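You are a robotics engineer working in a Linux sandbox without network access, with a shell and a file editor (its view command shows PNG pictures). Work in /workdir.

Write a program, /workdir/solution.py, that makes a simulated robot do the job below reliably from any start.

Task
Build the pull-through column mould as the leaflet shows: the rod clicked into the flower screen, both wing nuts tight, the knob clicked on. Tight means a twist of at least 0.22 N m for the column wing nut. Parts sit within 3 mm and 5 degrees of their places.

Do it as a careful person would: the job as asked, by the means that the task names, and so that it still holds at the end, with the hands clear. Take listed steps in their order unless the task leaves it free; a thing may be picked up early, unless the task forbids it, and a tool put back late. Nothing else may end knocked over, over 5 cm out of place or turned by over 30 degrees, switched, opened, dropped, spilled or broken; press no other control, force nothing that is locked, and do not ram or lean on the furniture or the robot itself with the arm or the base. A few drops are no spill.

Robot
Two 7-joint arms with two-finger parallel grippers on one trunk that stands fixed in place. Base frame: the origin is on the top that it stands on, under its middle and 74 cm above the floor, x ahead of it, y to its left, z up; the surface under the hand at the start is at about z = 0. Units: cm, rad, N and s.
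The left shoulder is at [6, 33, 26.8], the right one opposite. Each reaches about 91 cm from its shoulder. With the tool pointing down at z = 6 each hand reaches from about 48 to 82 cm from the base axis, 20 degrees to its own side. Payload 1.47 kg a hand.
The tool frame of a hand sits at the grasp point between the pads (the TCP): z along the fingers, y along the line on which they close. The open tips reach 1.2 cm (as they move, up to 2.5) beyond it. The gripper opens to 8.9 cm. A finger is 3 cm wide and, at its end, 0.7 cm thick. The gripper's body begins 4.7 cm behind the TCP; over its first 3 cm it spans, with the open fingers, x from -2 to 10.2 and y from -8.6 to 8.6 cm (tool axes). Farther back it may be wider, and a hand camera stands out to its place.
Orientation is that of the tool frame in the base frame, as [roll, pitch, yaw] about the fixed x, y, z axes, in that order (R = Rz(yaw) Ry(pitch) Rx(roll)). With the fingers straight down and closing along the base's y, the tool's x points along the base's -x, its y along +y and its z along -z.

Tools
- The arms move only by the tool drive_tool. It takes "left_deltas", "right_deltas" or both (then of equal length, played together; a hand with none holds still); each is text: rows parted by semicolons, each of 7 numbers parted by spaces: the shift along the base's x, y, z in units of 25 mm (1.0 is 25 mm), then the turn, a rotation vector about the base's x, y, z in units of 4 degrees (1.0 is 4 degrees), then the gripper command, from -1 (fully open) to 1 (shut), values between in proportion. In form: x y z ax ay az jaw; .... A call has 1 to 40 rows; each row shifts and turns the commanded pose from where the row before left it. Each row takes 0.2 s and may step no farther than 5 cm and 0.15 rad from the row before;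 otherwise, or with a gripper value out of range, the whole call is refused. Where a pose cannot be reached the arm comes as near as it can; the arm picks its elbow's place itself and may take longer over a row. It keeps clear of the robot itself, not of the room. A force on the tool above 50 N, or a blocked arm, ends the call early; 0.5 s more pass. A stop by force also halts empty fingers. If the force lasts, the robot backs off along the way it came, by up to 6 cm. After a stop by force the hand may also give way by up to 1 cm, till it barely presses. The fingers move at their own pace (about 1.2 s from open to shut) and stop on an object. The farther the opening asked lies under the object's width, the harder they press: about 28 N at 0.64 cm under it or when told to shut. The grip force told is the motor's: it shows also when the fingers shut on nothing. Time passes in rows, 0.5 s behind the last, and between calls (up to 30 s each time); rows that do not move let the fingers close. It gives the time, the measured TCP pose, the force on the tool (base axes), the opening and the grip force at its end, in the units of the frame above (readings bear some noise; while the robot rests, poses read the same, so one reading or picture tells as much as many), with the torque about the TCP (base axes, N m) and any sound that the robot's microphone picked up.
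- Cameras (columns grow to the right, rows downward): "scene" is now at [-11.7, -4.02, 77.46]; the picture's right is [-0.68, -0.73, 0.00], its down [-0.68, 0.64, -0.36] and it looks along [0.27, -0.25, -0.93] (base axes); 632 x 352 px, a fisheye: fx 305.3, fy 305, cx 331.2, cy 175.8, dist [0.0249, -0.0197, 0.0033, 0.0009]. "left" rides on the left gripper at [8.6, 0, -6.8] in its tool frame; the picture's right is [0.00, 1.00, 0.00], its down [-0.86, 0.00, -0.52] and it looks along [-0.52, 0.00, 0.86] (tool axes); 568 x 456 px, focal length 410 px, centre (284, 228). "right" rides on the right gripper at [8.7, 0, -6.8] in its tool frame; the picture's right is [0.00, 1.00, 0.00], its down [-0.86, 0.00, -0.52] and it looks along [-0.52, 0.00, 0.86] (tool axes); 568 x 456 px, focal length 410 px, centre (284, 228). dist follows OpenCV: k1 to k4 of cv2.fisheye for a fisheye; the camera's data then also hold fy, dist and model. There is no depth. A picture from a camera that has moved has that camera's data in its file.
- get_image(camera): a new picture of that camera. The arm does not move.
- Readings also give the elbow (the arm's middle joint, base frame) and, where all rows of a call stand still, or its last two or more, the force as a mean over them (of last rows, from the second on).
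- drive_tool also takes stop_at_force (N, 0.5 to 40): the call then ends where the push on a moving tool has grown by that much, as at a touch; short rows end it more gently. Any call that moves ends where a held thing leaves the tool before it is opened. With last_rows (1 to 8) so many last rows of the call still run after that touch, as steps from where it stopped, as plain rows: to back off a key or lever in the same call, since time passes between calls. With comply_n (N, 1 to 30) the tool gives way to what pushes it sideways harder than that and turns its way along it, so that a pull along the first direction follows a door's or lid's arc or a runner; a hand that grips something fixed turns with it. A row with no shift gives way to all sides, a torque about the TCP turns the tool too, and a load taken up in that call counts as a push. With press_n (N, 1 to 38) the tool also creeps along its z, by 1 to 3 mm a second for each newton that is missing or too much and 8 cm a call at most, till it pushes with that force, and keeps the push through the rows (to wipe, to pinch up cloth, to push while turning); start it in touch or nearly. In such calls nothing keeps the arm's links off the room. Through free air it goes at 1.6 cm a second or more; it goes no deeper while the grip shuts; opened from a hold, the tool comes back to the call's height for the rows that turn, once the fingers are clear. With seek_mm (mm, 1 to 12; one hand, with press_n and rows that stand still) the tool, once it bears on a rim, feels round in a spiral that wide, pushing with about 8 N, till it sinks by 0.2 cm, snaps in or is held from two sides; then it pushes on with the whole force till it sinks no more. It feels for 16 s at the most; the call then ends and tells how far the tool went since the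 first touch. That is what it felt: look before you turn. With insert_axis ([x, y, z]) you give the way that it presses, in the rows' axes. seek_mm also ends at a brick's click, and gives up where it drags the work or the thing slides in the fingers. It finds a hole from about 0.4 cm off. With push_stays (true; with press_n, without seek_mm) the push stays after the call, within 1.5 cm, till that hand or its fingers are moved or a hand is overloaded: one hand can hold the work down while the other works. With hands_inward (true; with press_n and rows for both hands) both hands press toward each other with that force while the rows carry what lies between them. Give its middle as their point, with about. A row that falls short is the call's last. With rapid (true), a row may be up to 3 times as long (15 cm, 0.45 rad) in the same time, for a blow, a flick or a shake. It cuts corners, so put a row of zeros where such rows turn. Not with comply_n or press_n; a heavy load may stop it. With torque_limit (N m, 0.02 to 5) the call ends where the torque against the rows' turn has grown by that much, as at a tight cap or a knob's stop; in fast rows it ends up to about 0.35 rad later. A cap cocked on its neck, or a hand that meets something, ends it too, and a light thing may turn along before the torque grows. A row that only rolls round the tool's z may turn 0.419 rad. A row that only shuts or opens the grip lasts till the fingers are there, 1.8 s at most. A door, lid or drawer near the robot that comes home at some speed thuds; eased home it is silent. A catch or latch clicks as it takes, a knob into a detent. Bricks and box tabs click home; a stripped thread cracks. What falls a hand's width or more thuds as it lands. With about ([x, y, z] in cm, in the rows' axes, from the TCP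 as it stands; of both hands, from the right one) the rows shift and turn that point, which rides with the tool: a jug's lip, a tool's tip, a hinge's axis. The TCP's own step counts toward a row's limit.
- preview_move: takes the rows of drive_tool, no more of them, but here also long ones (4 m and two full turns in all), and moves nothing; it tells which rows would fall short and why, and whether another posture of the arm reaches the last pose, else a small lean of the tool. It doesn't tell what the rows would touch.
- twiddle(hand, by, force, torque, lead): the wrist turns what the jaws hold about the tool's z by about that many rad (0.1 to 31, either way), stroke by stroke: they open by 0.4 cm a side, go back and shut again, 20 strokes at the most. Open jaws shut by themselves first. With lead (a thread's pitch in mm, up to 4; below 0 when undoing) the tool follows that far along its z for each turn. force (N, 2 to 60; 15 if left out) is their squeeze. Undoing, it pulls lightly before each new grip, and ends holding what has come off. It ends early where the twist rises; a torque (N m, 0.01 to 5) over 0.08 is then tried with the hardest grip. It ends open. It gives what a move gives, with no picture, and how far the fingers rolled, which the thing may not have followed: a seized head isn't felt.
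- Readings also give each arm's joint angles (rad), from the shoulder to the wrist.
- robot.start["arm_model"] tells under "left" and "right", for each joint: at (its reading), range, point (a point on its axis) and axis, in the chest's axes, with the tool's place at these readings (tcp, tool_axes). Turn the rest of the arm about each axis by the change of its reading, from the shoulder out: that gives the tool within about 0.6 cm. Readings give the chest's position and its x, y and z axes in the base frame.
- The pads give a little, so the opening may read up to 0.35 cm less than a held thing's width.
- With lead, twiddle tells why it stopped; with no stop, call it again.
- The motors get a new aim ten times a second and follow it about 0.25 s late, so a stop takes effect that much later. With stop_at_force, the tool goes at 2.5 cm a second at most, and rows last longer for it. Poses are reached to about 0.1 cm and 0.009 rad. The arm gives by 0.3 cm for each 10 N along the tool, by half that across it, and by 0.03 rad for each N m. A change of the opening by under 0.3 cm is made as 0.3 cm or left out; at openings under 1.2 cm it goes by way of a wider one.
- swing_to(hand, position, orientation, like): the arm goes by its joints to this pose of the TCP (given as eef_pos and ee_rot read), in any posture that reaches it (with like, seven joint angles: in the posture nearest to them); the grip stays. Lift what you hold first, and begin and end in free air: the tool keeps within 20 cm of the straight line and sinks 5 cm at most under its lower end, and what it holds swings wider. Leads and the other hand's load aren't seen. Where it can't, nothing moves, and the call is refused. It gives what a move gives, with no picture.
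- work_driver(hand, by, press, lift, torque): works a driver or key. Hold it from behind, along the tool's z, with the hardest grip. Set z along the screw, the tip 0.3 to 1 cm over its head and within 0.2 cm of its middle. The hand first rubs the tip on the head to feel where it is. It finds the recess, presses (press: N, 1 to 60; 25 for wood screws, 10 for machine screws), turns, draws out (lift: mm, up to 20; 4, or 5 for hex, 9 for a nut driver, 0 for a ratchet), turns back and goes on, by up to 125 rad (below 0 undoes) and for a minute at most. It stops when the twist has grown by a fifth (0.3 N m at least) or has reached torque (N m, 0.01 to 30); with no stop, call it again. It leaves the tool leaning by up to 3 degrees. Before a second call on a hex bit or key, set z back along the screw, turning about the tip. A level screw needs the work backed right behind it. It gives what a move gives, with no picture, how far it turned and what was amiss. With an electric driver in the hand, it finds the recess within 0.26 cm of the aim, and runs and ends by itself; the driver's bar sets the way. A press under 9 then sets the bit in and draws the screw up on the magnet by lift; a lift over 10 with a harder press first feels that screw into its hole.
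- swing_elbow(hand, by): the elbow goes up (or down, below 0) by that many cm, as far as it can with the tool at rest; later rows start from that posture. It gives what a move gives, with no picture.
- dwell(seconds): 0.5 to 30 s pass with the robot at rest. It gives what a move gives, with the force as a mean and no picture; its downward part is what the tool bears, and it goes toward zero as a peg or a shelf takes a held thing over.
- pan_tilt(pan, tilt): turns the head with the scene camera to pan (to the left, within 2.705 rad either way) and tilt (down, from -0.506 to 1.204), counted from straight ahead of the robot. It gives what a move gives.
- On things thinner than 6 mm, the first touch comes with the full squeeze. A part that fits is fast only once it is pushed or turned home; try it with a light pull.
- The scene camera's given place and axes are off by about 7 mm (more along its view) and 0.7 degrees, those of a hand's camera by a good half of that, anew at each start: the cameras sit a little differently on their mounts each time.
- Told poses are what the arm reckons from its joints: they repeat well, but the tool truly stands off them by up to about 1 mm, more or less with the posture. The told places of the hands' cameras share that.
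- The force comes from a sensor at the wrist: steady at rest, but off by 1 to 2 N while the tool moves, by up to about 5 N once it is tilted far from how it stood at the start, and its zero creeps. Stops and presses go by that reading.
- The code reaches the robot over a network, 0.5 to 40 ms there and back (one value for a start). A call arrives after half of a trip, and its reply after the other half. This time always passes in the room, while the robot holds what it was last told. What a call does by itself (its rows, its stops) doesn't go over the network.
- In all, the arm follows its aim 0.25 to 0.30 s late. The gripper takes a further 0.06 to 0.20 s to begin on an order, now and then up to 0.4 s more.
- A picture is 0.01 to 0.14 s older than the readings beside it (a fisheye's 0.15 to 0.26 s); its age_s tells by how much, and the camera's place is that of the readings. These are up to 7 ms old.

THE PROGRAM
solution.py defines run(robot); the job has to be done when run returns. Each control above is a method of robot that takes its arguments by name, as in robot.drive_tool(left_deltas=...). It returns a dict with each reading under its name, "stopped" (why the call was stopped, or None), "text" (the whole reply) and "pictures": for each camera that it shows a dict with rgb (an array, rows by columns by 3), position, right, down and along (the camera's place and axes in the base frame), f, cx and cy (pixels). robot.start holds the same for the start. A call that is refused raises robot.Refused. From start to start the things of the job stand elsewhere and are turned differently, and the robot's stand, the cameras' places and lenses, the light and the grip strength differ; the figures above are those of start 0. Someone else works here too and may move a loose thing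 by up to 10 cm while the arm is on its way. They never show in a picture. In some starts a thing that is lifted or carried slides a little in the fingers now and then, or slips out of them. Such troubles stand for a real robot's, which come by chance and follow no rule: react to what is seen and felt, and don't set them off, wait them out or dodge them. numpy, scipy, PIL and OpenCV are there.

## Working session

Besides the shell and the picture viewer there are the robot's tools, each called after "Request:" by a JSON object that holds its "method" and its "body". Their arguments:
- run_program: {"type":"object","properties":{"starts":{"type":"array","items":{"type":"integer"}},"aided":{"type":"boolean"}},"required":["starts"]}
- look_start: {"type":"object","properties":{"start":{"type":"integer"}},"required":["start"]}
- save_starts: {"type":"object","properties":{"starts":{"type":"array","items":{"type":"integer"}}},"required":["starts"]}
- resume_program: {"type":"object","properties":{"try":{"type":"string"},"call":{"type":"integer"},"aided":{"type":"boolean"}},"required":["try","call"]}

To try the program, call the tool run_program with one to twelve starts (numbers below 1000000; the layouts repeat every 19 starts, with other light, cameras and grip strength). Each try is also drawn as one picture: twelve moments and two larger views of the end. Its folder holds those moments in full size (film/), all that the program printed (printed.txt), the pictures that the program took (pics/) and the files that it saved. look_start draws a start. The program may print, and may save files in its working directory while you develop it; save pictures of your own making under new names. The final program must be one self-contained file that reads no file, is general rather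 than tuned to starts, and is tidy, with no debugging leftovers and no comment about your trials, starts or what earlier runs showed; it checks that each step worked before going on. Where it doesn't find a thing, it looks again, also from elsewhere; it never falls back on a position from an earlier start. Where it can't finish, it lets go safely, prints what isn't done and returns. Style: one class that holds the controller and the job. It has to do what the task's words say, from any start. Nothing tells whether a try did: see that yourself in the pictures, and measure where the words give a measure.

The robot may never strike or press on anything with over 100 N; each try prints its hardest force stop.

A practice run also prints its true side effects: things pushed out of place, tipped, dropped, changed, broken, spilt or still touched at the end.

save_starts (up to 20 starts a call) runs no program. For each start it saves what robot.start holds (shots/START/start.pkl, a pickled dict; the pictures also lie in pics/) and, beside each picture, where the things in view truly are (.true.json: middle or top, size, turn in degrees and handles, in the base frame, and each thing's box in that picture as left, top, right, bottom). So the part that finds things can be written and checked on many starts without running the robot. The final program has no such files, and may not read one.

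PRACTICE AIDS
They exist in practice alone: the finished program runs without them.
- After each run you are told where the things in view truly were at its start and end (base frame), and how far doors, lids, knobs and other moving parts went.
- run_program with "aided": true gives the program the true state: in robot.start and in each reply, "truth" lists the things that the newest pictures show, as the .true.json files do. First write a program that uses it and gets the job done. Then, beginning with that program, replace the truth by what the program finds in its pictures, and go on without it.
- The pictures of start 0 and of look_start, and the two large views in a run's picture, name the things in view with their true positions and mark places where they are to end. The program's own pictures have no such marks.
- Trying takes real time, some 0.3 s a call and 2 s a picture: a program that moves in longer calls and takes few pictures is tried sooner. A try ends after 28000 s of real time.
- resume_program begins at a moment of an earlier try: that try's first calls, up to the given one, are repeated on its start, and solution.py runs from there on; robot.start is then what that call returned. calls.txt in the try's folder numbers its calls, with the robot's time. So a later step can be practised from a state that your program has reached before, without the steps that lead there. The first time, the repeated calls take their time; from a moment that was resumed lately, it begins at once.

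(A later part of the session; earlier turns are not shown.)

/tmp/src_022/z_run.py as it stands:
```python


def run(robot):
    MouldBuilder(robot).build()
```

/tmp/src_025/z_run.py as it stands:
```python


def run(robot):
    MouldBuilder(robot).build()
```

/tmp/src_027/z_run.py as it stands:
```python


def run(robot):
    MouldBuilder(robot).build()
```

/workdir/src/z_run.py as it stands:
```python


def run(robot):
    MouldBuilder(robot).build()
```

```bash
cd /workdir; ls; ls dev src; wc -l src/*; cp -r src /tmp/src_028; ls runs | tail -15; cat dev/build.sh
```

```text
__pycache__
dev
pics
runs
shots
solution.py
src
start0
dev:
build.sh
data.py
e1.py
ed.py
fake.py
layouts.py
lib0.py
m.png
meas.py
mont.py
plan.py
rep.py
rep2.py
slips.py
steps.py
t1.py
t10.py
t11.py
t12.py
t13.py
t14.py
t15.py
t16.py
t17.py
t18.py
t19.py
t2.py
t20.py
t21.py
t22.py
t23.py
t24.py
t25.py
t26.py
t27.py
t28.py
t29.py
t3.py
t30.py
t31.py
t4.py
t5.py
t6.py
t7.py
t8.py
t9.py
traces.py
tune.py
v0.py
v1.py
vis.py
z_aided.py
z_drop.py
z_elbow.py
z_lean.py
z_log.py
z_tip.py

src:
a_head.py
b_shapes.py
b_sight.py
c_motion.py
d_vision.py
e_job.py
z_run.py
  246 src/a_head.py
  126 src/b_shapes.py
  298 src/b_sight.py
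  264 src/c_motion.py
  244 src/d_vision.py
  398 src/e_job.py
    4 src/z_run.py
 1580 total
027_start2
027_start5
027_start7
028_start10
028_start11
028_start17
028_start50
028_start51
028_start52
028_start53
028_start54
028_start55
028_start56
028_start8
028_start9
#!/bin/bash
cd /workdir; cat src/[a-y]_*.py ${1:-src/z_run.py} > solution.py; python3 -m py_compile solution.py
```

```bash
cd /workdir; cat src/e_job.py
```

```text
    # ------------------------------------------------------------------ choosing grips

    def standing_grips(self, name, rough):
        """Ways to take a standing part; a rough grip only serves to move it to a better place."""
        kind = kind_of(name)
        part = PARTS[kind]
        leans = {"tube": TUBE_LEANS, "plug": (0, 10, -10, 18, -18)}.get(kind, (0, 10, -10, 18, -18, 26, -26))
        headings = (0, 180) if kind == "bar" or (kind == "nut" and not rough) else range(0, 360, 15)
        offsets = (0.0, -3.0, 3.0) if kind == "bar" else (0.0,)
        opening = part.opening + 2.0 * (rough and kind == "nut")
        if rough:
            leans, offsets = (0, 15, 30, 45, -15, -30), (0.0, -3.0, 3.0, -6.5, 6.5) if kind == "bar" else (0.0, 0.8)
        for lean, offset, heading in product(leans, offsets, headings):
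            axes = tool_axes(heading, lean)
            tips = about_z(heading) @ (-offset, 0, part.tip + 1.5 * abs(np.sin(np.radians(lean))))
            pose = frame(tips - axes[:, 2] * tip_reach(part.width), axes)
            if over_table(self.poses[name] @ pose, part.width) > 0.1:
                yield SimpleNamespace(pose=pose, width=part.width, opening=opening, rough=rough, style=(lean, offset),
                                      cost=0.3 * (abs(lean) - abs(leans[0])) + (lean > 0) + 2 * abs(offset))

    def fallen_grips(self, name):
        """Rough grips across the widest place of a fallen part; the nearer to upright they can stand it, the better."""
        kind, lying = kind_of(name), self.poses[name]
        part, length = PARTS[kind], np.eye(3)[0 if kind == "bar" else 2]
        on_the_way = np.vstack([body_balls(kind) - (*height * lying[2, :3], 0) for height in range(4)])
        for side, heading, lean in product((0, 90) if kind == "bar" else (0,), range(0, 360, 15), range(-180, 180, 10)):
            axes = about_x(side) @ tool_axes(heading, lean)
            _, slant, rise = lying[2, :3] @ axes
            contacts, width = pinch_of(kind, axes[:, 1]) if abs(slant) < 0.52 and rise < -0.3 else (None, np.inf)
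            for later, hold in enumerate(part.holds if width < 6.5 else ()):
                shift = hold * length - 0.8 * axes[:, 2] * bool(side)    # a bar on its side is taken by its upper edge
                for pose, margin in pinch_poses(lying, axes, contacts + shift, width):
                    if clearance(pose, width + 2.4, on_the_way) > 0.3:
                        stood = stand_up(kind, pose, width + 1.2)
                        leans = 180 - np.array([tilt_of(lying @ pose), tilt_of(stood @ pose)])
                        tipping = max(0.0, tilt_of(stood) - bearing((part.height, part.width)) / 2)
                        cost = 0.1 * tilt_of(stood) + 0.2 * tipping * part.height + 3 * corners_of(kind, stood)[:, 2].min()
                        cost += np.sum((leans / 30) ** 2) + later + 4 / margin + 12 * abs(slant) + leans[0] * (kind == "rod")
                        yield SimpleNamespace(pose=pose, width=width, opening=width + 2.4, rough=True,
                                              style=(lean, hold, round(margin, 2)), cost=cost)

    def seat(self, name):
        """Where a part belongs in the mould."""
        x = {"first nut": POST_SPACING, "second nut": -POST_SPACING}.get(name, 0.0)
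        return self.poses["base"] @ upright(x, 0, PARTS[kind_of(name)].seat)

    def seat_turns(self, hand, name, grip):
        """The turns of a part on its seat that a hand can make with this grip, as (cost, turn), best first."""
        part = PARTS[kind_of(name)]
        balls = self.obstacles([name, *{"plug", "screen", "tube", "bar"} & set(self.fitted)])
        balls = balls[balls[:, 2] > 2.0]
        options = []
        for turn in (0, 180) if name == "bar" else range(0, 360, 15):
            pose = spun(self.seat(name), turn) @ grip
            over = shifted(pose, z=part.over - part.seat)
            if apart(self.within_span(hand, over), over) < 0.01:
                options.append((self.strain(hand, pose, part.width + 1.2, balls), turn))
        return sorted(option for option in options if np.isfinite(option[0]))

    def seat_turn(self, name, grip):
        """The best of these turns that the robot says the working hand can reach, or None."""
        load = SimpleNamespace(name=name, pose=inverse(grip))
        for _, turn in self.seat_turns(self.hand, name, grip)[:8]:
            goal = spun(self.seat(name), turn) @ grip
            if self.in_reach(self.route(self.hand, self.aim[self.hand], goal, PARTS[kind_of(name)].width, load)):
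                return turn
        return None

    def choose_grip(self, name, failed):
        """Picks the hand and the grip for a part, unlike the failed tool poses, and brings that hand to work."""
        pose, balls = self.poses[name], self.obstacles([name])
        standing = [self.standing_grips(name, rough) for rough in (False, True) if tilt_of(pose) < 25]
        for grips in standing + [self.fallen_grips(name)]:
            options, placing = [], {}
            for grip, hand in product(grips, HANDS):
                cost = grip.cost + self.strain(hand, pose @ grip.pose, grip.opening, balls) + 5.0 * (hand != self.hand)
                if np.isfinite(cost) and not grip.rough:
                    if (hand, grip.style) not in placing:
                        placing[hand, grip.style] = min(self.seat_turns(hand, name, grip.pose), default=(np.inf,))[0]
                    cost += placing[hand, grip.style]
                if np.isfinite(cost):
                    cost += sum(15.0 for old in failed if np.linalg.norm(turn_between(old, pose @ grip.pose)) < 0.6)
                    options.append((cost, hand, grip))
            options.sort(key=lambda option: option[0])
            for hand in dict.fromkeys(option[1] for option in options):
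                self.use(hand)
                useless = []
                for grip in [option[2] for option in options if option[1] == hand][:60]:
                    if grip.style in useless:
                        continue
                    way = self.route(hand, self.aim[hand], pose @ grip.pose, grip.opening)
                    descent = [shifted(pose @ grip.pose, z=height) for height in range(2, 24, 2)]
                    if min(clearance(corner, grip.opening, balls) for corner in way[-5:] + descent) > 0.2 and self.in_reach(way):
                        if grip.rough or self.seat_turn(name, grip.pose) is not None:
                            self.trace("grip", name, grip.style, grip.rough)
                            return grip
                        useless.append(grip.style)
        raise RuntimeError(f"no hand can take the {name} where it is")

    # ------------------------------------------------------------------ handling

    def still_there(self, name, slack):
        """Looks at a part again; False where it has been moved."""
        expected = self.poses[name]
        return (self.locate(name) and apart(self.poses[name], expected) < slack
                and np.linalg.norm(turn_between(self.poses[name], expected)) < 0.4 * slack)

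    def take(self, name):
        """Picks a part up, looking at it again on the way in case it has been moved."""
        failed = []
        for _ in range(10):
            if name == "rod" and tilt_of(self.poses[name]) > 25:
                self.search("rest")    # it is to be stood up there
            grip = self.choose_grip(name, failed)
            goal = self.poses[name] @ grip.pose
            hover = corners_of(kind_of(name), self.poses[name])[:, 2].max() + 2.0 - over_table(goal, grip.width)
            self.grip(grip.opening)
            self.travel(shifted(goal, z=hover), slack=1.5)
            if not self.still_there(name, 1.0):
                continue
            goal = self.poses[name] @ grip.pose
            self.move(shifted(goal, z=hover - 1.0))
            if not self.move(shifted(goal, z=0.3), 0.5, stop_at_force=6) or self.miss(shifted(goal, z=0.3)) > 0.5:
                failed.append(goal)
            else:
                self.settle(goal)
                if not self.still_there(name, 0.6 if grip.rough else 0.3):
                    continue
                if self.close_on(name, grip):
                    self.rise(4.5, 1.0)
                    if not grip.rough:
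                        return
                    self.set_aside()
                    continue
            self.move(shifted(goal, z=hover))
            self.search(name)
        raise RuntimeError(f"could not get hold of the {name}")

    def close_on(self, name, grip):
        """Shuts the fingers on a part; False, with the fingers open again, where they do not find its width."""
        self.grip(grip.width - 1.0 if grip.width > 3.0 else 0.0)
        if not grip.width - 0.45 < self.sense("width") < max(grip.width + 0.45, grip.opening - 1.7):
            self.grip(grip.opening)
            return False
        pose = inverse(grip.pose) if grip.rough else inverse(self.tool()) @ self.poses[name]
        self.load = SimpleNamespace(name=name, width=grip.width, pose=shifted(pose, y=-middle_of(kind_of(name), pose)[1]))
        return True

    def holding_at(self, place, height=0.0):
        """The tool's pose that holds the load at a height over a place."""
        return shifted(place, z=height) @ inverse(self.load.pose)

    def feel_down(self, place, probe, near, slack):
        """Lowers the load from near over a place, shifted by a probe; False, and up again, where it stops short."""
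        aim = shifted(place, *about_z(heading_of(self.tool()))[:, :2] @ probe)
        self.settle(self.holding_at(aim, near), self.load.pose[:3, 3])
        for force in (5, 9):
            self.move(self.holding_at(aim, -0.6), 0.2, stop_at_force=force)
            gap = (self.tool() @ self.load.pose)[2, 3] - place[2, 3]
            self.trace("gap", self.load.name, gap)
            if gap < slack:
                return True
        self.move(self.holding_at(aim, max(near, gap) + 0.7), 0.5)
        return False

    def free_places(self):
        """Places where the load can be stood down and both hands can get at it, best first."""
        free = self.bare & ~self.off_table & ~footprint(self.obstacles())
        room = np.minimum(ndimage.distance_transform_edt(free) * CELL, 10.0)[::12, ::12].ravel()
        places = TABLE[::12, ::12].reshape(-1, 3)
        cost = 0.05 * np.linalg.norm(places - self.tool()[:3, 3], axis=1) - room
        cost += 0.1 * np.linalg.norm(places - COMMON_GROUND, axis=1)
        rest = [carry(self.poses["rest"], (0, 0, ROD_IN_REST))] * (self.load.name == "rod")
        return rest + list(places[cost.argsort()[:40]])

    def set_aside(self):
        """Puts the load down on a free place, as upright as the grip allows, and sees how it has come to stand."""
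        name, hand = self.load.name, self.hand
        balls, opening = self.obstacles(), min(FULL_OPENING, self.sense("width") + 1.2)
        stood = stand_up(kind_of(name), inverse(self.load.pose), opening)
        for free in self.free_places():
            cost, turn = min((self.strain(hand, self.holding_at(upright(*free, turn) @ stood), opening, balls), turn)
                             for turn in range(0, 360, 15))
            place = upright(*free, turn) @ stood
            if np.isfinite(cost) and self.in_reach(self.route(hand, self.aim[hand], self.holding_at(place), opening, self.load)):
                self.travel(self.holding_at(place, 5.0), slack=1.5)
                if any(self.feel_down(place, probe, 3.8, 1.5) for probe in PROBES[:None if free[2] else 1]):
                    break
        else:
            raise RuntimeError(f"there is no room to put the {name} down")
        self.load, self.poses[name] = None, place
        self.grip(opening)
        self.move(self.aim[hand] @ frame((0, 0, -2.0)), 1.0)
        self.rise(corners_of(kind_of(name), place)[:, 2].max() + 4.5 - self.tool()[2, 3])
        if tilt_of(self.tool()) < 145:
            self.search(name)
        else:
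            self.locate(name)

    def bring_over(self):
        """Carries the load to just over its seat; gives the turn with which it is to go on."""
        name = self.load.name
        part = PARTS[kind_of(name)]
        for _ in range(3):
            self.locate_load()
            turn = self.seat_turn(name, inverse(self.load.pose))
            if turn is None:
                break
            above = self.holding_at(spun(self.seat(name), turn), part.over - part.seat + 2.5)
            self.travel(self.within_span(self.hand, above), slack=1.5)
            if self.check("base", self.locate_load()):
                self.move(self.holding_at(spun(self.seat(name), turn), part.over - part.seat))
                return turn
            self.search("base")
        raise RuntimeError(f"the {self.hand} hand cannot bring the {name} to the mould")

    def insert(self):
        """Lowers the load into the mould till it is felt to stand on its seat."""
        name = self.load.name
        part = PARTS[kind_of(name)]
        turn, near = self.bring_over(), part.entry - part.seat + 0.5
        self.move(self.holding_at(spun(self.seat(name), turn), near + 0.7), 0.5, stop_at_force=6)
        for probe in PROBES:
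            self.check("base", self.locate_load())
            self.poses[name] = spun(self.seat(name), turn)
            if self.feel_down(self.poses[name], probe, near, 0.25):
                return
        raise RuntimeError(f"the {name} does not go down onto its seat")

    def push(self, force, depth=0.6):
        """Pushes straight down till a click is heard, the force is reached or the hand has sunk by depth."""
        floor = self.tool()[2, 3] - depth
        for _ in range(40):
            felt = self.sense("force")
            if self.clicked() or felt[2] > force or self.tool()[2, 3] < floor:
                break
            self.drive([shifted(self.aim[self.hand], *np.clip(0.015 * felt[:2], -0.05, 0.05), -0.25)] * 3)
        self.trace("push")
        aim = self.aim[self.hand]
        self.move(shifted(aim, z=self.tool()[2, 3] - aim[2, 3]))

    def place(self, name):
        """Takes a part from the table to its seat, and sees that it stays there."""
        part = PARTS[kind_of(name)]
        self.take(name)
        self.sounds = ""
        self.insert()
        clear = shifted(self.aim[self.hand], z=part.height - part.tip + 2.0)
        if name == "plug":
            self.push(10.0)
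        if name in CLICKING:
            self.push(26.0, 4.0 if name == "rod" else 0.6)    # a rod that slides in the fingers comes up against the palm
        self.load = None
        self.grip(part.width + 1.2)
        self.move(clear, 2.0)
        if not self.on_seat(name, [self.look()]):
            raise RuntimeError(f"the {name} is not seen on its seat")

    def press_home(self, name):
        """Pushes a part that has not clicked in the grip with the fingertips on its top."""
        self.grip(0.0)
        top = carry(self.poses[name], (0, 0, PARTS[name].height)) + (0, 0, tip_reach(0.0))
        pose = frame(top, tool_axes(bearing(top - self.shoulder[self.hand]) + 180))
        self.travel(shifted(pose, z=2.0))
        self.settle(shifted(pose, z=1.0))
        self.move(shifted(pose, z=-0.5), 0.2, stop_at_force=4)
        self.push(30.0)
        self.rise(2.0)
        if not self.clicked():
            raise RuntimeError(f"the {name} does not click")

    # ------------------------------------------------------------------ wing nuts

    def nut_station(self, name):
        """Brings a hand to work that can turn over a nut; gives its pose with the last joint in the middle."""
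        position = (*self.seat(name)[:2, 3], NUT_HOME + 0.8 + tip_reach(2.2))
        balls = self.obstacles(self.fitted + [name, "base"])
        options = []
        for hand, bias in product(HANDS, (0, -40, 40)):
            pose = frame(position, tool_axes(bearing(position - self.shoulder[hand]) + 180 + bias))
            cost = max(self.strain(hand, spun(pose, turn), 4.8, balls) for turn in range(-90, 91, 30))
            options.append((cost + 5.0 * (hand != self.hand), hand, pose))
        for _, hand, pose in sorted(options, key=lambda option: option[0]):
            self.use(hand)
            sweep = [spun(pose, turn) for turn in (45, 90, 0, -45, -90)]
            if self.in_reach(self.route(hand, self.aim[hand], pose, 4.8) + sweep):
                return pose
        raise RuntimeError(f"no hand can turn the {name}")

    def run_down(self, name):
        """Spins a nut down its post between loosely shut fingers, which push the wings but cannot drag the post."""
        self.grip(4.8)
        middle = self.nut_station(name)
        wings = wrap(bearing(self.poses[name][:3, 0]) - bearing(middle[:3, 0]), 180)

        def sweep(a, b, step):
            return [spun(middle, turn) for turn in np.linspace(a, b, int(abs(b - a) / step) + 2)[1:]]

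        self.travel(shifted(spun(middle, wings), z=3.0))
        if not self.on_seat(name, [self.look()]):
            raise RuntimeError(f"the {name} is not on its post")
        middle[:2, 3] = self.poses[name][:2, 3]
        self.move(spun(middle, wings), 0.5, stop_at_force=6)
        self.settle(spun(middle, wings))
        self.grip(2.2)
        for stroke in range(20):
            free = self.drive(sweep(wings, -90, 15), torque_limit=0.11)
            if not free:
                self.trace("strokes", stroke)
                return middle
            self.drive([4.8] + sweep(-90, 90, 22) + [2.2])
            wings = 90
        raise RuntimeError(f"the {name} does not take its thread")

    def twist(self, samples=3):
        """The torque against a clockwise turn, as a mean of several readings."""
        torques = []
        for _ in range(samples):
            self.rest(2)
            torques.append(self.sense("ft_torque")[2])
        return np.mean(torques)

    def tighten(self, name, middle):
        """Turns a snug nut on in small steps, bearing down on it so that the base cannot turn along."""
        self.grip(4.8)
        at = wrap(bearing(self.tool()[:3, 0]) - bearing(middle[:3, 0]))
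        wings = wrap(at + WING_PLAY - 30, 180) + 30
        self.drive([spun(middle, turn) for turn in np.linspace(at, wings, 12)])
        self.poses[name] = upright(*middle[:2, 3], NUT_HOME, bearing(middle[:3, 0]) + wings)
        self.check(name, self.look())
        self.settle(shifted(spun(middle, wings), z=-0.4))
        zero = self.twist(6)
        bias = self.sense("force")
        self.grip(0.0)
        floor = self.aim[self.hand][2, 3] - 0.3
        torque, turned = 0.0, 0.0
        while torque < NUT_TORQUE and turned < 100:
            felt, aim = self.sense("force") - bias, self.aim[self.hand]
            sink = np.clip(0.02 * (felt[2] - 8.0), max(-0.15, floor - aim[2, 3]), 0.1) if torque > 0.12 else 0.0
            step = np.clip((NUT_TORQUE - torque) / 0.02, 2.0, 6.0)
            self.move(shifted(spun(aim, -step), *np.clip(0.01 * felt[:2], -0.06, 0.06), sink))
            turned += step
            torque = self.twist(2 if torque < 0.2 else 4) - zero
        self.trace('tight', turned, torque)
        self.move(shifted(spun(self.aim[self.hand], 4.0), z=0.2))
        self.grip(4.8)
        self.rise(3.0)
        self.poses[name] = spun(self.poses[name], WING_PLAY - turned)
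        if torque < NUT_TORQUE or not self.check(name, self.look()):
            raise RuntimeError(f"the {name} does not come tight on the bar")

    # ------------------------------------------------------------------ the job

    def fit(self, name):
        """Brings one part to its seat, unless it is there already, and fastens it."""
        if name not in self.fitted:
            self.place(name)
        if name in CLICKING and not self.clicked():
            self.press_home(name)
        if kind_of(name) == "nut":
            self.tighten(name, self.run_down(name))

    def let_go(self):
        """Lifts the hand clear, and puts down what it still holds."""
        if self.load:
            self.climb(self.tool()[2, 3] + 3.0)
            self.set_aside()
        elif self.sense("gripper_force") > 3.0:
            self.grip(min(FULL_OPENING, self.sense("width") + 2.0))
        self.climb()

    def persist(self, step, name=None):
        """Does a step, starting it afresh where it goes wrong."""
        for tries_left in (3, 2, 1, 0):
            try:
                if tries_left < 3:
                    self.let_go()
                    if name:
                        self.search(name)
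                return step(name) if name else step()
            except (RuntimeError, self.robot.Refused) as trouble:
                if not tries_left:
                    raise
                print(f"Trying again: {trouble}.")

    def build(self):
        try:
            self.hand = "left"
            self.use("right")
            self.persist(self.survey)
            for name in STEPS:
                self.persist(self.fit, name)
        except (RuntimeError, self.robot.Refused) as trouble:
            print(f"Stopped: {trouble}. Not done: {', '.join(name for name in STEPS if name not in self.fitted)}.")
        try:
            self.let_go()
        except (RuntimeError, self.robot.Refused) as trouble:
            print(f"The hand is not clear: {trouble}.")
```

```bash
cd /workdir; cat src/a_head.py src/b_shapes.py
```

```text
"""Builds the pull-through column mould in the order of its leaflet.

Lengths are in cm, forces in N, torques in N m and angles in degrees unless a name says otherwise.
A pose is a 4 x 4 matrix in the base frame. A part's frame sits in the middle of its foot, with z up
and x along its length.
"""
from itertools import product
from types import SimpleNamespace

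import cv2
import numpy as np
from numpy.linalg import inv as inverse
from scipy import ndimage, optimize
from scipy.spatial import ConvexHull, distance
from scipy.spatial.transform import Rotation

HANDS = ("right", "left")
PARK_BEARING = {"right": -145.0, "left": 80.0}
READY_BEARING = {"right": 29.0, "left": -16.0}
HIGH_UP = 38.0                # a hand at this height is clear of everything
WRIST_SPAN = (10.6, 63.5)     # least and greatest distance from a shoulder to its wrist
MAX_ROLL = 150.0              # of the last joint, with a reserve
FULL_OPENING = 8.9
TOOL_DOWN = np.diag([-1.0, 1.0, -1.0])

FAINT_EDGE = 0.035            # change of brightness or colour from one pixel to the next
CELL = 0.25                   # of the maps of the table
TABLE = np.stack(np.meshgrid(np.arange(-6, 74, CELL), np.arange(-68, 42, CELL), [0.0], indexing="ij"), -1)[:, :, 0]

SURVEY = ((24, -51), (43, -42), (28, -21), (43, -13), (39, 11), (20, 7))
COMMON_GROUND = (32, 0, 0)    # both hands get at things there


def table_of(columns, **rows):
    return {kind: SimpleNamespace(**dict(zip(columns, row))) for kind, row in rows.items()}


# level: height at which a thing is mapped; low and high: its brightness, warmth and magenta against wood;
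# afar and close: the least score at which it counts as seen from above and from close by;
# turn: how far its turn may be misjudged at first (0 where it is round).
LOOKS = table_of(
    ("level", "low", "high", "afar", "close", "turn"),
    base=(1.2, (-9, -9, -0.1), (-0.25, -0.2, 0.2), 0.25, 0.25, 10),
    plug=(1.0, (-9, -0.2, 0.4), (9, 0.48, 9), 0.30, 0.38, 0),
    screen=(0.4, (-9, -9, -9), (9, 0.0, -0.17), 0.25, 0.42, 0),
    knob=(1.5, (-9, 0.42, 0.25), (9, 9, 9), 0.20, 0.40, 0),
    bar=(1.0, (-0.5, -9, -0.05), (9, -0.19, 0.15), 0.33, 0.36, 10),
    rest=(0.4, (-9, -9, -0.1), (-0.5, -0.15, 0.2), 0.31, 0.35, 0),
    rod=(0.4, (-1.2, -9, -0.4), (9, 9, 0.15), 0.20, 0.35, 0),
    tube=(6.0, (-0.8, -0.7, -0.08), (0.5, 0.15, 0.08), 0.16, 0.25, 0),
    nut=(1.2, (-1.2, -9, -0.05), (9, -0.13, 0.15), 0.15, 0.40, 90),
    paper=(0.0, (-9, -0.42, -0.05), (9, -0.1, 0.15)))

LEAFLET_FOOT = 9.65           # from the front edge of a standing leaflet to its ridge
LEAFLET_TOP = 26.5
POST_SPACING = 6.0            # from the middle of the base
POST_TOP = 17.0
NUT_HOME = 15.0               # the top of the guide bar
NUT_TORQUE = 0.34             # the job asks for 0.22
WING_PLAY = 27.0              # the fingers turn this far round a nut before they push its wings

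# width: between the fingers; opening: of the gripper round it; tip: height of the fingertips over its foot;
# seat: height of the foot in the mould; entry: where it first meets the mould; over: from where it is lowered
# straight down; fallen: the tilts at which it can lie; holds: where along its length it may be taken then.
PARTS = table_of(
    ("radius", "height", "width", "opening", "tip", "seat", "entry", "over", "fallen", "holds"),
    plug=(3.1, 2.05, 4.9, 7.0, 0.7, 1.4, 1.9, 14.5, (170,), (0,)),
    screen=(2.4, 2.2, 1.6, 3.6, 0.7, 3.1, 3.5, 14.5, (131, 180), (0,)),
    rod=(0.4, 17.0, 0.8, 3.2, 13.4, 3.9, 5.3, 6.8, (90,), (6, 4, 1.5, -1.5)),
    tube=(2.9, 12.0, 5.8, 7.6, 9.0, 1.8, 3.9, 22.3, (90,), (3, 4.5, 1)),
    bar=(1.1, 1.2, 2.2, 4.0, 0.25, 13.8, 20.8, 22.3, (90,), (0, -3, 3, -6, 6)),
    nut=(1.9, 2.0, 1.6, 3.6, 0.25, 15.6, 17.0, 18.5, (90, 180), (0,)),
    knob=(1.35, 2.8, 2.7, 4.6, 0.5, 19.5, 20.8, 22.3, (88, 180), (0,)))
ROD_IN_REST = 0.5             # height of its foot
TUBE_LEANS = (-25, 25, -35)   # so that the top of the rod passes the palm
# Where a part is tried, one after the other, when it does not go down: ahead of the hand, and across.
PROBES = [(0, 0)] + [(r * np.cos(a), r * np.sin(a)) for r in (0.17, 0.36, 0.55) for a in np.radians((0, 180, 60, 240, 120, 300))]
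STEPS = ("plug", "screen", "rod", "tube", "bar", "first nut", "second nut", "knob")
CLICKING = ("rod", "knob")


def rotation(vector_rad):
    return Rotation.from_rotvec(vector_rad).as_matrix()


def turn_between(a, b):
    """The rotation vector (rad, base axes) that takes the axes of pose a to those of pose b."""
    return Rotation.from_matrix(b[:3, :3] @ a[:3, :3].T).as_rotvec()


def about_z(angle):
    c, s = np.cos(np.radians(angle)), np.sin(np.radians(angle))
    return np.array([[c, -s, 0.0], [s, c, 0.0], [0.0, 0.0, 1.0]])


def about_y(angle):
    c, s = np.cos(np.radians(angle)), np.sin(np.radians(angle))
    return np.array([[c, 0.0, s], [0.0, 1.0, 0.0], [-s, 0.0, c]])


def about_x(angle):
    return about_z(-90) @ about_y(angle) @ about_z(90)


def frame(position=(0.0, 0.0, 0.0), axes=np.eye(3)):
    pose = np.eye(4)
    pose[:3, :3], pose[:3, 3] = axes, position
    return pose


def upright(x, y, z=0.0, yaw=0.0):
    return frame((x, y, z), about_z(yaw))


def carry(pose, points):
    return np.asarray(points) @ pose[:3, :3].T + pose[:3, 3]


def shifted(pose, x=0.0, y=0.0, z=0.0):
    return frame((x, y, z)) @ pose


def spun(pose, angle):
    """The pose turned about the vertical through its own origin."""
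    return frame(pose[:3, 3], about_z(angle) @ pose[:3, :3])


def unit(vectors):
    return vectors / (np.linalg.norm(vectors, axis=-1, keepdims=True) + 1e-12)


def wrap(angle, period=360.0):
    return (angle + period / 2) % period - period / 2


def bearing(vector):
    return np.degrees(np.arctan2(vector[1], vector[0]))


def tilt_of(pose):
    return np.degrees(np.arctan2(np.linalg.norm(pose[:2, 2]), pose[2, 2]))


def heading_of(tool):
    """The bearing towards which the hand camera looks."""
    return bearing(tool[:3, 1]) - 90


def apart(a, b):
    """The distance between two poses as seen from above."""
    return np.linalg.norm(a[:2, 3] - b[:2, 3])


def tool_axes(heading, lean=0.0):
    """Fingers down with the camera looking towards heading; a lean swings the tips that way too."""
    return about_z(heading) @ about_y(-lean) @ TOOL_DOWN


def tip_reach(opening):
    """How far the fingertips stand beyond the TCP: they swing on links."""
    return np.sqrt(4.2 ** 2 - (opening / 2 - 1.4) ** 2) - 1.7


def ramp(a, b, step=3.0, turn_rad=0.13):
    """Evenly spaced poses from just after a up to b."""
    shift, turn = b[:3, 3] - a[:3, 3], turn_between(a, b)
    count = int(max(1, np.ceil(np.linalg.norm(shift) / step), np.ceil(np.linalg.norm(turn) / turn_rad)))
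    return [frame(a[:3, 3] + shift * t, rotation(turn * t) @ a[:3, :3]) for t in np.arange(1, count + 1) / count]


def hand_boxes(opening):
    """The hand as boxes in the tool frame, mirrored in y: x, y and z limits and a corner radius."""
    y, tip = opening / 2, tip_reach(opening)
    return np.array([
        (-1.5, 1.5, y, y + 0.75, tip - 1.3, tip, 0.0),
        (-1.55, 1.55, y, y + 1.35, tip - 3.8, tip - 1.3, 0.0),
        (-1.55, 1.55, y, y + 2.3, tip - 5.4, tip - 3.8, 0.3),
        (-1.4, 1.4, y, y + 3.3, tip - 6.5, tip - 5.4, 0.6),
        (-0.8, 0.8, y, min(y + 5.0, 8.6), tip - 9.3, tip - 6.5, 0.2),
        (-2.1, 2.1, -5.2, 5.2, -7.7, -4.6, 0.5),
        (-3.4, 3.4, -5.0, 5.0, -12.0, -7.7, 2.2),
        (-3.75, 3.75, -4.6, 4.6, -15.0, -12.0, 3.0),
        (-3.9, 3.9, -3.9, 3.9, -28.0, -15.0, 3.8),
        (-1.1, 1.1, -5.4, 5.4, -17.7, -15.5, 0.0),
        (-5.8, -3.0, -1.7, 1.7, -12.2, -7.7, 0.0),
        (3.0, 8.0, -0.5, 0.5, -13.0, -9.0, 0.0),
        (7.1, 10.9, -1.5, 1.5, -10.3, -6.5, 0.0)])


def hand_points(opening):
    """Points all over the hand, in the tool frame."""
    boxes = hand_boxes(opening)
    mix = np.array(list(product((0, 0.5, 1), repeat=3)))[:, None]
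    points = (boxes[:, 0:6:2] * mix + boxes[:, 1:6:2] * (1 - mix)).reshape(-1, 3)
    return np.vstack([points, points * (1, -1, 1)])


def over_table(pose, opening):
    """How far the hand could sink; all but its pads have to keep a margin."""
    points = hand_points(opening)
    return np.min(carry(pose, points)[:, 2] - 0.4 * (points[:, 2] < 0))


def clearance(pose, opening, balls):
    """The least gap between the hand at pose and the balls (rows of x, y, z and radius)."""
    boxes = hand_boxes(opening)
    points = carry(inverse(pose), balls[:, :3])
    points[:, 1] = np.abs(points[:, 1])
    near = np.hypot(points[:, 0], points[:, 1]) < 16.0 + balls[:, 3]
    if not near.any():
        return 5.0
    low, high, corner = boxes[:, 0:6:2], boxes[:, 1:6:2], boxes[:, 6]
    outside = np.maximum(low - points[near, None], points[near, None] - high)
    flat = outside[..., :2] + corner[:, None]
    across = np.linalg.norm(np.maximum(flat, 0), axis=-1) + np.minimum(flat.max(-1), 0) - corner
    along = outside[..., 2]
    gaps = np.hypot(np.maximum(across, 0), np.maximum(along, 0)) + np.minimum(np.maximum(across, along), 0)
    return min(5.0, (gaps.min(1) - balls[near, 3]).min())


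def body_balls(kind):
    """Balls that fill a thing, in its own frame."""
    if kind == "base":
        balls = [(x, y, 0.6, 0.85) for x in np.linspace(-7.2, 7.2, 10) for y in np.linspace(-4.2, 4.2, 6)]
        for x in (-POST_SPACING, POST_SPACING):
            balls += [(x, 0, z, 0.3) for z in np.arange(2.7, POST_TOP)] + [(x, 0, 13.4, 0.6)]
    elif kind == "tube":
        balls = [(*about_z(a)[:2, 0] * 2.4, z, 0.6) for a in range(0, 360, 30) for z in np.linspace(0.5, 11.5, 7)]
    elif kind == "rod":
        balls = [(0, 0, z, 0.4) for z in np.linspace(0.4, 16.6, 18)]
    elif kind == "rest":
        balls = [(0, 0, 0, 2.4), (0, 0, 2.6, 1.1)]
    elif kind == "bar":
        balls = [(x, y, 0.6, 0.65) for x in np.linspace(-6.8, 6.8, 13) for y in (-0.5, 0.5)]
    elif kind == "nut":
        balls = [(x, 0, 1.0, 1.0) for x in (-1, 0, 1)]
    else:
        part = PARTS[kind]
        size = min(part.height / 2, part.radius)
        balls = [(*about_z(a)[:2, 0] * (part.radius - size), part.height / 2, size) for a in range(0, 360, 45)]
    return np.array(balls, float)


def kind_of(name):
    return name.split()[-1]

def lathe(*profile, x=0.0):
    """The corners of a round, upright body whose profile lists radius and height."""
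    return [(x + r * np.cos(a), r * np.sin(a), z) for r, z in profile for a in np.radians(range(0, 360, 12))]


def prism(outline, *heights):
    return [(x, y, z) for x, y in outline for z in heights]


def shape(bodies, holes, spacing, clear=False):
    """What a camera can see of convex bodies and round holes: points on edges, with the faces beside them."""
    hulls = [ConvexHull(corners) for corners in bodies]
    edges = []
    for hull in hulls:
        for face, corner in product(range(hull.nsimplex), range(3)):
            other = hull.neighbors[face, corner]
            normals = hull.equations[[face, other], :3]
            if face < other and normals[0] @ normals[1] < 0.9999:
                edges.append((*hull.points[np.delete(hull.simplices[face], corner)], normals, normals[0] @ normals[1] < 0.6))
    for rim in map(np.array, holes):
        edges += [(a, b, [(0, 0, 1)] * 2, True) for a, b in zip(rim, np.roll(rim, 1, 0))]
    samples, offset = [], spacing / 2
    for a, b, normals, sharp in edges:
        length = np.linalg.norm(b - a)
        samples += [(a + unit(b - a) * s, unit(b - a), normals, sharp)
                    for s in np.arange(offset, length, max(spacing, length / 30))]
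        offset = (offset + 0.618 * spacing) % spacing
    points, tangents, normals, sharp = map(np.array, zip(*samples))
    return SimpleNamespace(points=points, tangents=tangents, normals=normals, sharp=sharp, clear=clear,
                           bodies=[hull.points for hull in hulls],
                           walls=[] if clear else [np.unique(hull.equations.round(4), axis=0) for hull in hulls])


def build_shapes():
    plate = [(np.sign(np.cos(a)) * 7.0 + np.cos(a), np.sign(np.sin(a)) * 4.0 + np.sin(a))
             for a in np.radians([q + a for q in range(0, 360, 90) for a in np.linspace(1, 89, 5)])]
    posts = [lathe(*profile, x=x) for x in (-POST_SPACING, POST_SPACING)
             for profile in ([(0.29, 1.4), (0.29, 16.6), (0.1, POST_TOP)], [(0.55, 13.3), (0.55, 13.7)])]
    wing = [(0.7, 0.2), (1.62, 0.68), (1.86, 1.5), (1.7, 2.0), (1.2, 2.0), (0.7, 1.2)]
    wings = [[(side * x, y, z) for x, z, y in prism(wing, -0.21, 0.21)] for side in (-1, 1)]
    return {
        "base": shape([prism(plate, 0.3, 1.22), lathe((3.62, 1.2), (3.62, 1.85))] + posts, [lathe((3.33, 1.85))], 0.3),
        "plug": shape([lathe((3.05, 0), (3.07, 0.36)), lathe((2.45, 0.3), (2.45, 1.08), (2.25, 1.68))], [], 0.15),
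        "screen": shape([lathe((2.4, 0), (2.4, 0.37)), lathe((0.8, 0.35), (0.8, 2.2))], [lathe((0.56, 2.2))], 0.12),
        # The rod's polished sides mirror their surroundings, so its flat top counts several times.
        "rod": shape([lathe((0.23, 0), (0.39, 0.3), (0.39, 16.68), (0.23, 17.0))], [lathe((0.23, 17.0))] * 6, 0.1),
        "rest": shape([lathe((2.4, 0), (2.4, 0.38)), lathe((1.1, 0.35), (1.1, 3.5))], [], 0.2),
        "tube": shape([lathe((2.9, 0), (2.9, 12.0))], [lathe((2.48, 12.0)), lathe((2.5, 0))], 0.3, clear=True),
        "bar": shape([prism(product((-7.4, 7.4), (-1.1, 1.1)), 0, 1.2)],
                     [lathe((0.5 if x else 0.62, 1.2), x=x) for x in (-POST_SPACING, 0, POST_SPACING)], 0.2),
        "nut": shape([lathe((0.8, 0), (0.8, 1.2))] + wings, [lathe((0.33, 1.2))], 0.1),
        "knob": shape([lathe((1.22, 0), (1.22, 1.4)), lathe((1.22, 1.38), (1.34, 1.94), (1.17, 2.5), (0.83, 2.8))], [], 0.08),
        "finger": shape([prism(product((-1.6, 1.6), (0, 0.8)), -4.0, 0.1), prism(product((-1.6, 1.6), (0, 1.5)), -4.0, -1.1),
                         prism(product((-1.7, 1.7), (0.2, 3.3)), -7.0, -3.6)], [], 3.0),
    }


SHAPES = build_shapes()


def corners_of(kind, pose):
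    return carry(pose, np.vstack([(0, 0, 0), *SHAPES[kind].bodies]))


def middle_of(kind, pose):
    return carry(pose, (0, 0, corners_of(kind, np.eye(4))[:, 2].max() / 2))


def resting(kind, axes, place=(0.0, 0.0, 0.0)):
    """The pose of a thing that has these axes and rests on the table with its middle over a place."""
    pose = frame(axes=axes)
    return shifted(pose, *(place - middle_of(kind, pose))[:2], -corners_of(kind, pose)[:, 2].min())


def settled(kind, pose):
    """A measured pose, made to rest flat on the table where it nearly does; a round part gets a level x axis."""
    tilt, hinge = tilt_of(pose), unit(np.cross((0, 0, 1), pose[:3, 2]))
    if not LOOKS[kind].turn:
        pose = frame(pose[:3, 3], about_z(bearing(hinge)) @ about_x(tilt))
    excess = min((tilt - flat for flat in (0, *PARTS[kind].fallen)), key=abs)
    flat = resting(kind, rotation(-hinge * np.radians(excess)) @ pose[:3, :3], middle_of(kind, pose))
    return flat if np.abs(corners_of(kind, flat) - corners_of(kind, pose)).max() < 0.75 else pose


def turned_over(kind, pose):
    return pose @ frame((0, 0, PARTS[kind].height), about_x(180))


def pinch_of(kind, line):
    """Where pads that close along a line touch a part, and how far apart; infinitely far where they would skid."""
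    corners = corners_of(kind, np.eye(4))
    a, b = (corners[reach > reach.max() - 0.03].mean(0) for reach in (corners @ line, -corners @ line))
    return np.array([a, b]), np.ptp(corners @ line) if unit(a - b) @ line > 0.92 else np.inf


def pinch_poses(lying, axes, contacts, width):
    """Tool poses that pinch a part at two contacts and keep off the table, each with the contacts' margin on the pads."""
    for offset in (0.0, -0.6, 0.6, -1.05, 1.05):
        at_tips = frame(contacts.mean(0) - axes @ (offset, 0, tip_reach(width)), axes)
        height = min(over_table(lying @ at_tips, opening) for opening in (width, width + 2.4))
        for depth in set(np.minimum((1.5, 0.9, 0.45), (0.03 - height) / (lying[2, :3] @ axes[:, 2]))):
            pose = at_tips @ frame((0, 0, depth))
            x, _, z = carry(inverse(pose), contacts).T
            margin = min(1.5 - np.abs(x).max(), tip_reach(width) - z.max())
            if margin > 0.2:
                yield pose, margin


def stand_up(kind, grip, opening):
    """The best pose for a hand with this grip to let a part go in: near to upright, and on or just over the table."""
    hinge, options = unit(np.cross((0, 0, 1), grip[:3, 2] - 0.01 * grip[:3, 0])), []
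    for tilt in range(0, 180, 5):
        pose = resting(kind, rotation(hinge * np.radians(tilt)))
        drop = max(0.0, 0.05 - over_table(pose @ grip, opening))
        if tilt_of(pose @ grip) > 89:
            options.append((tilt + 30 * drop + 30 * drop ** 2, shifted(pose, z=drop)))
            if not drop:
                break
    return min(options, key=lambda option: option[0])[1]


def level_pivot(kind, pose):
    """A level frame in the middle of a thing, as seen from the thing."""
    return inverse(pose) @ upright(*middle_of(kind, pose), bearing(pose[:3, 0]))
```

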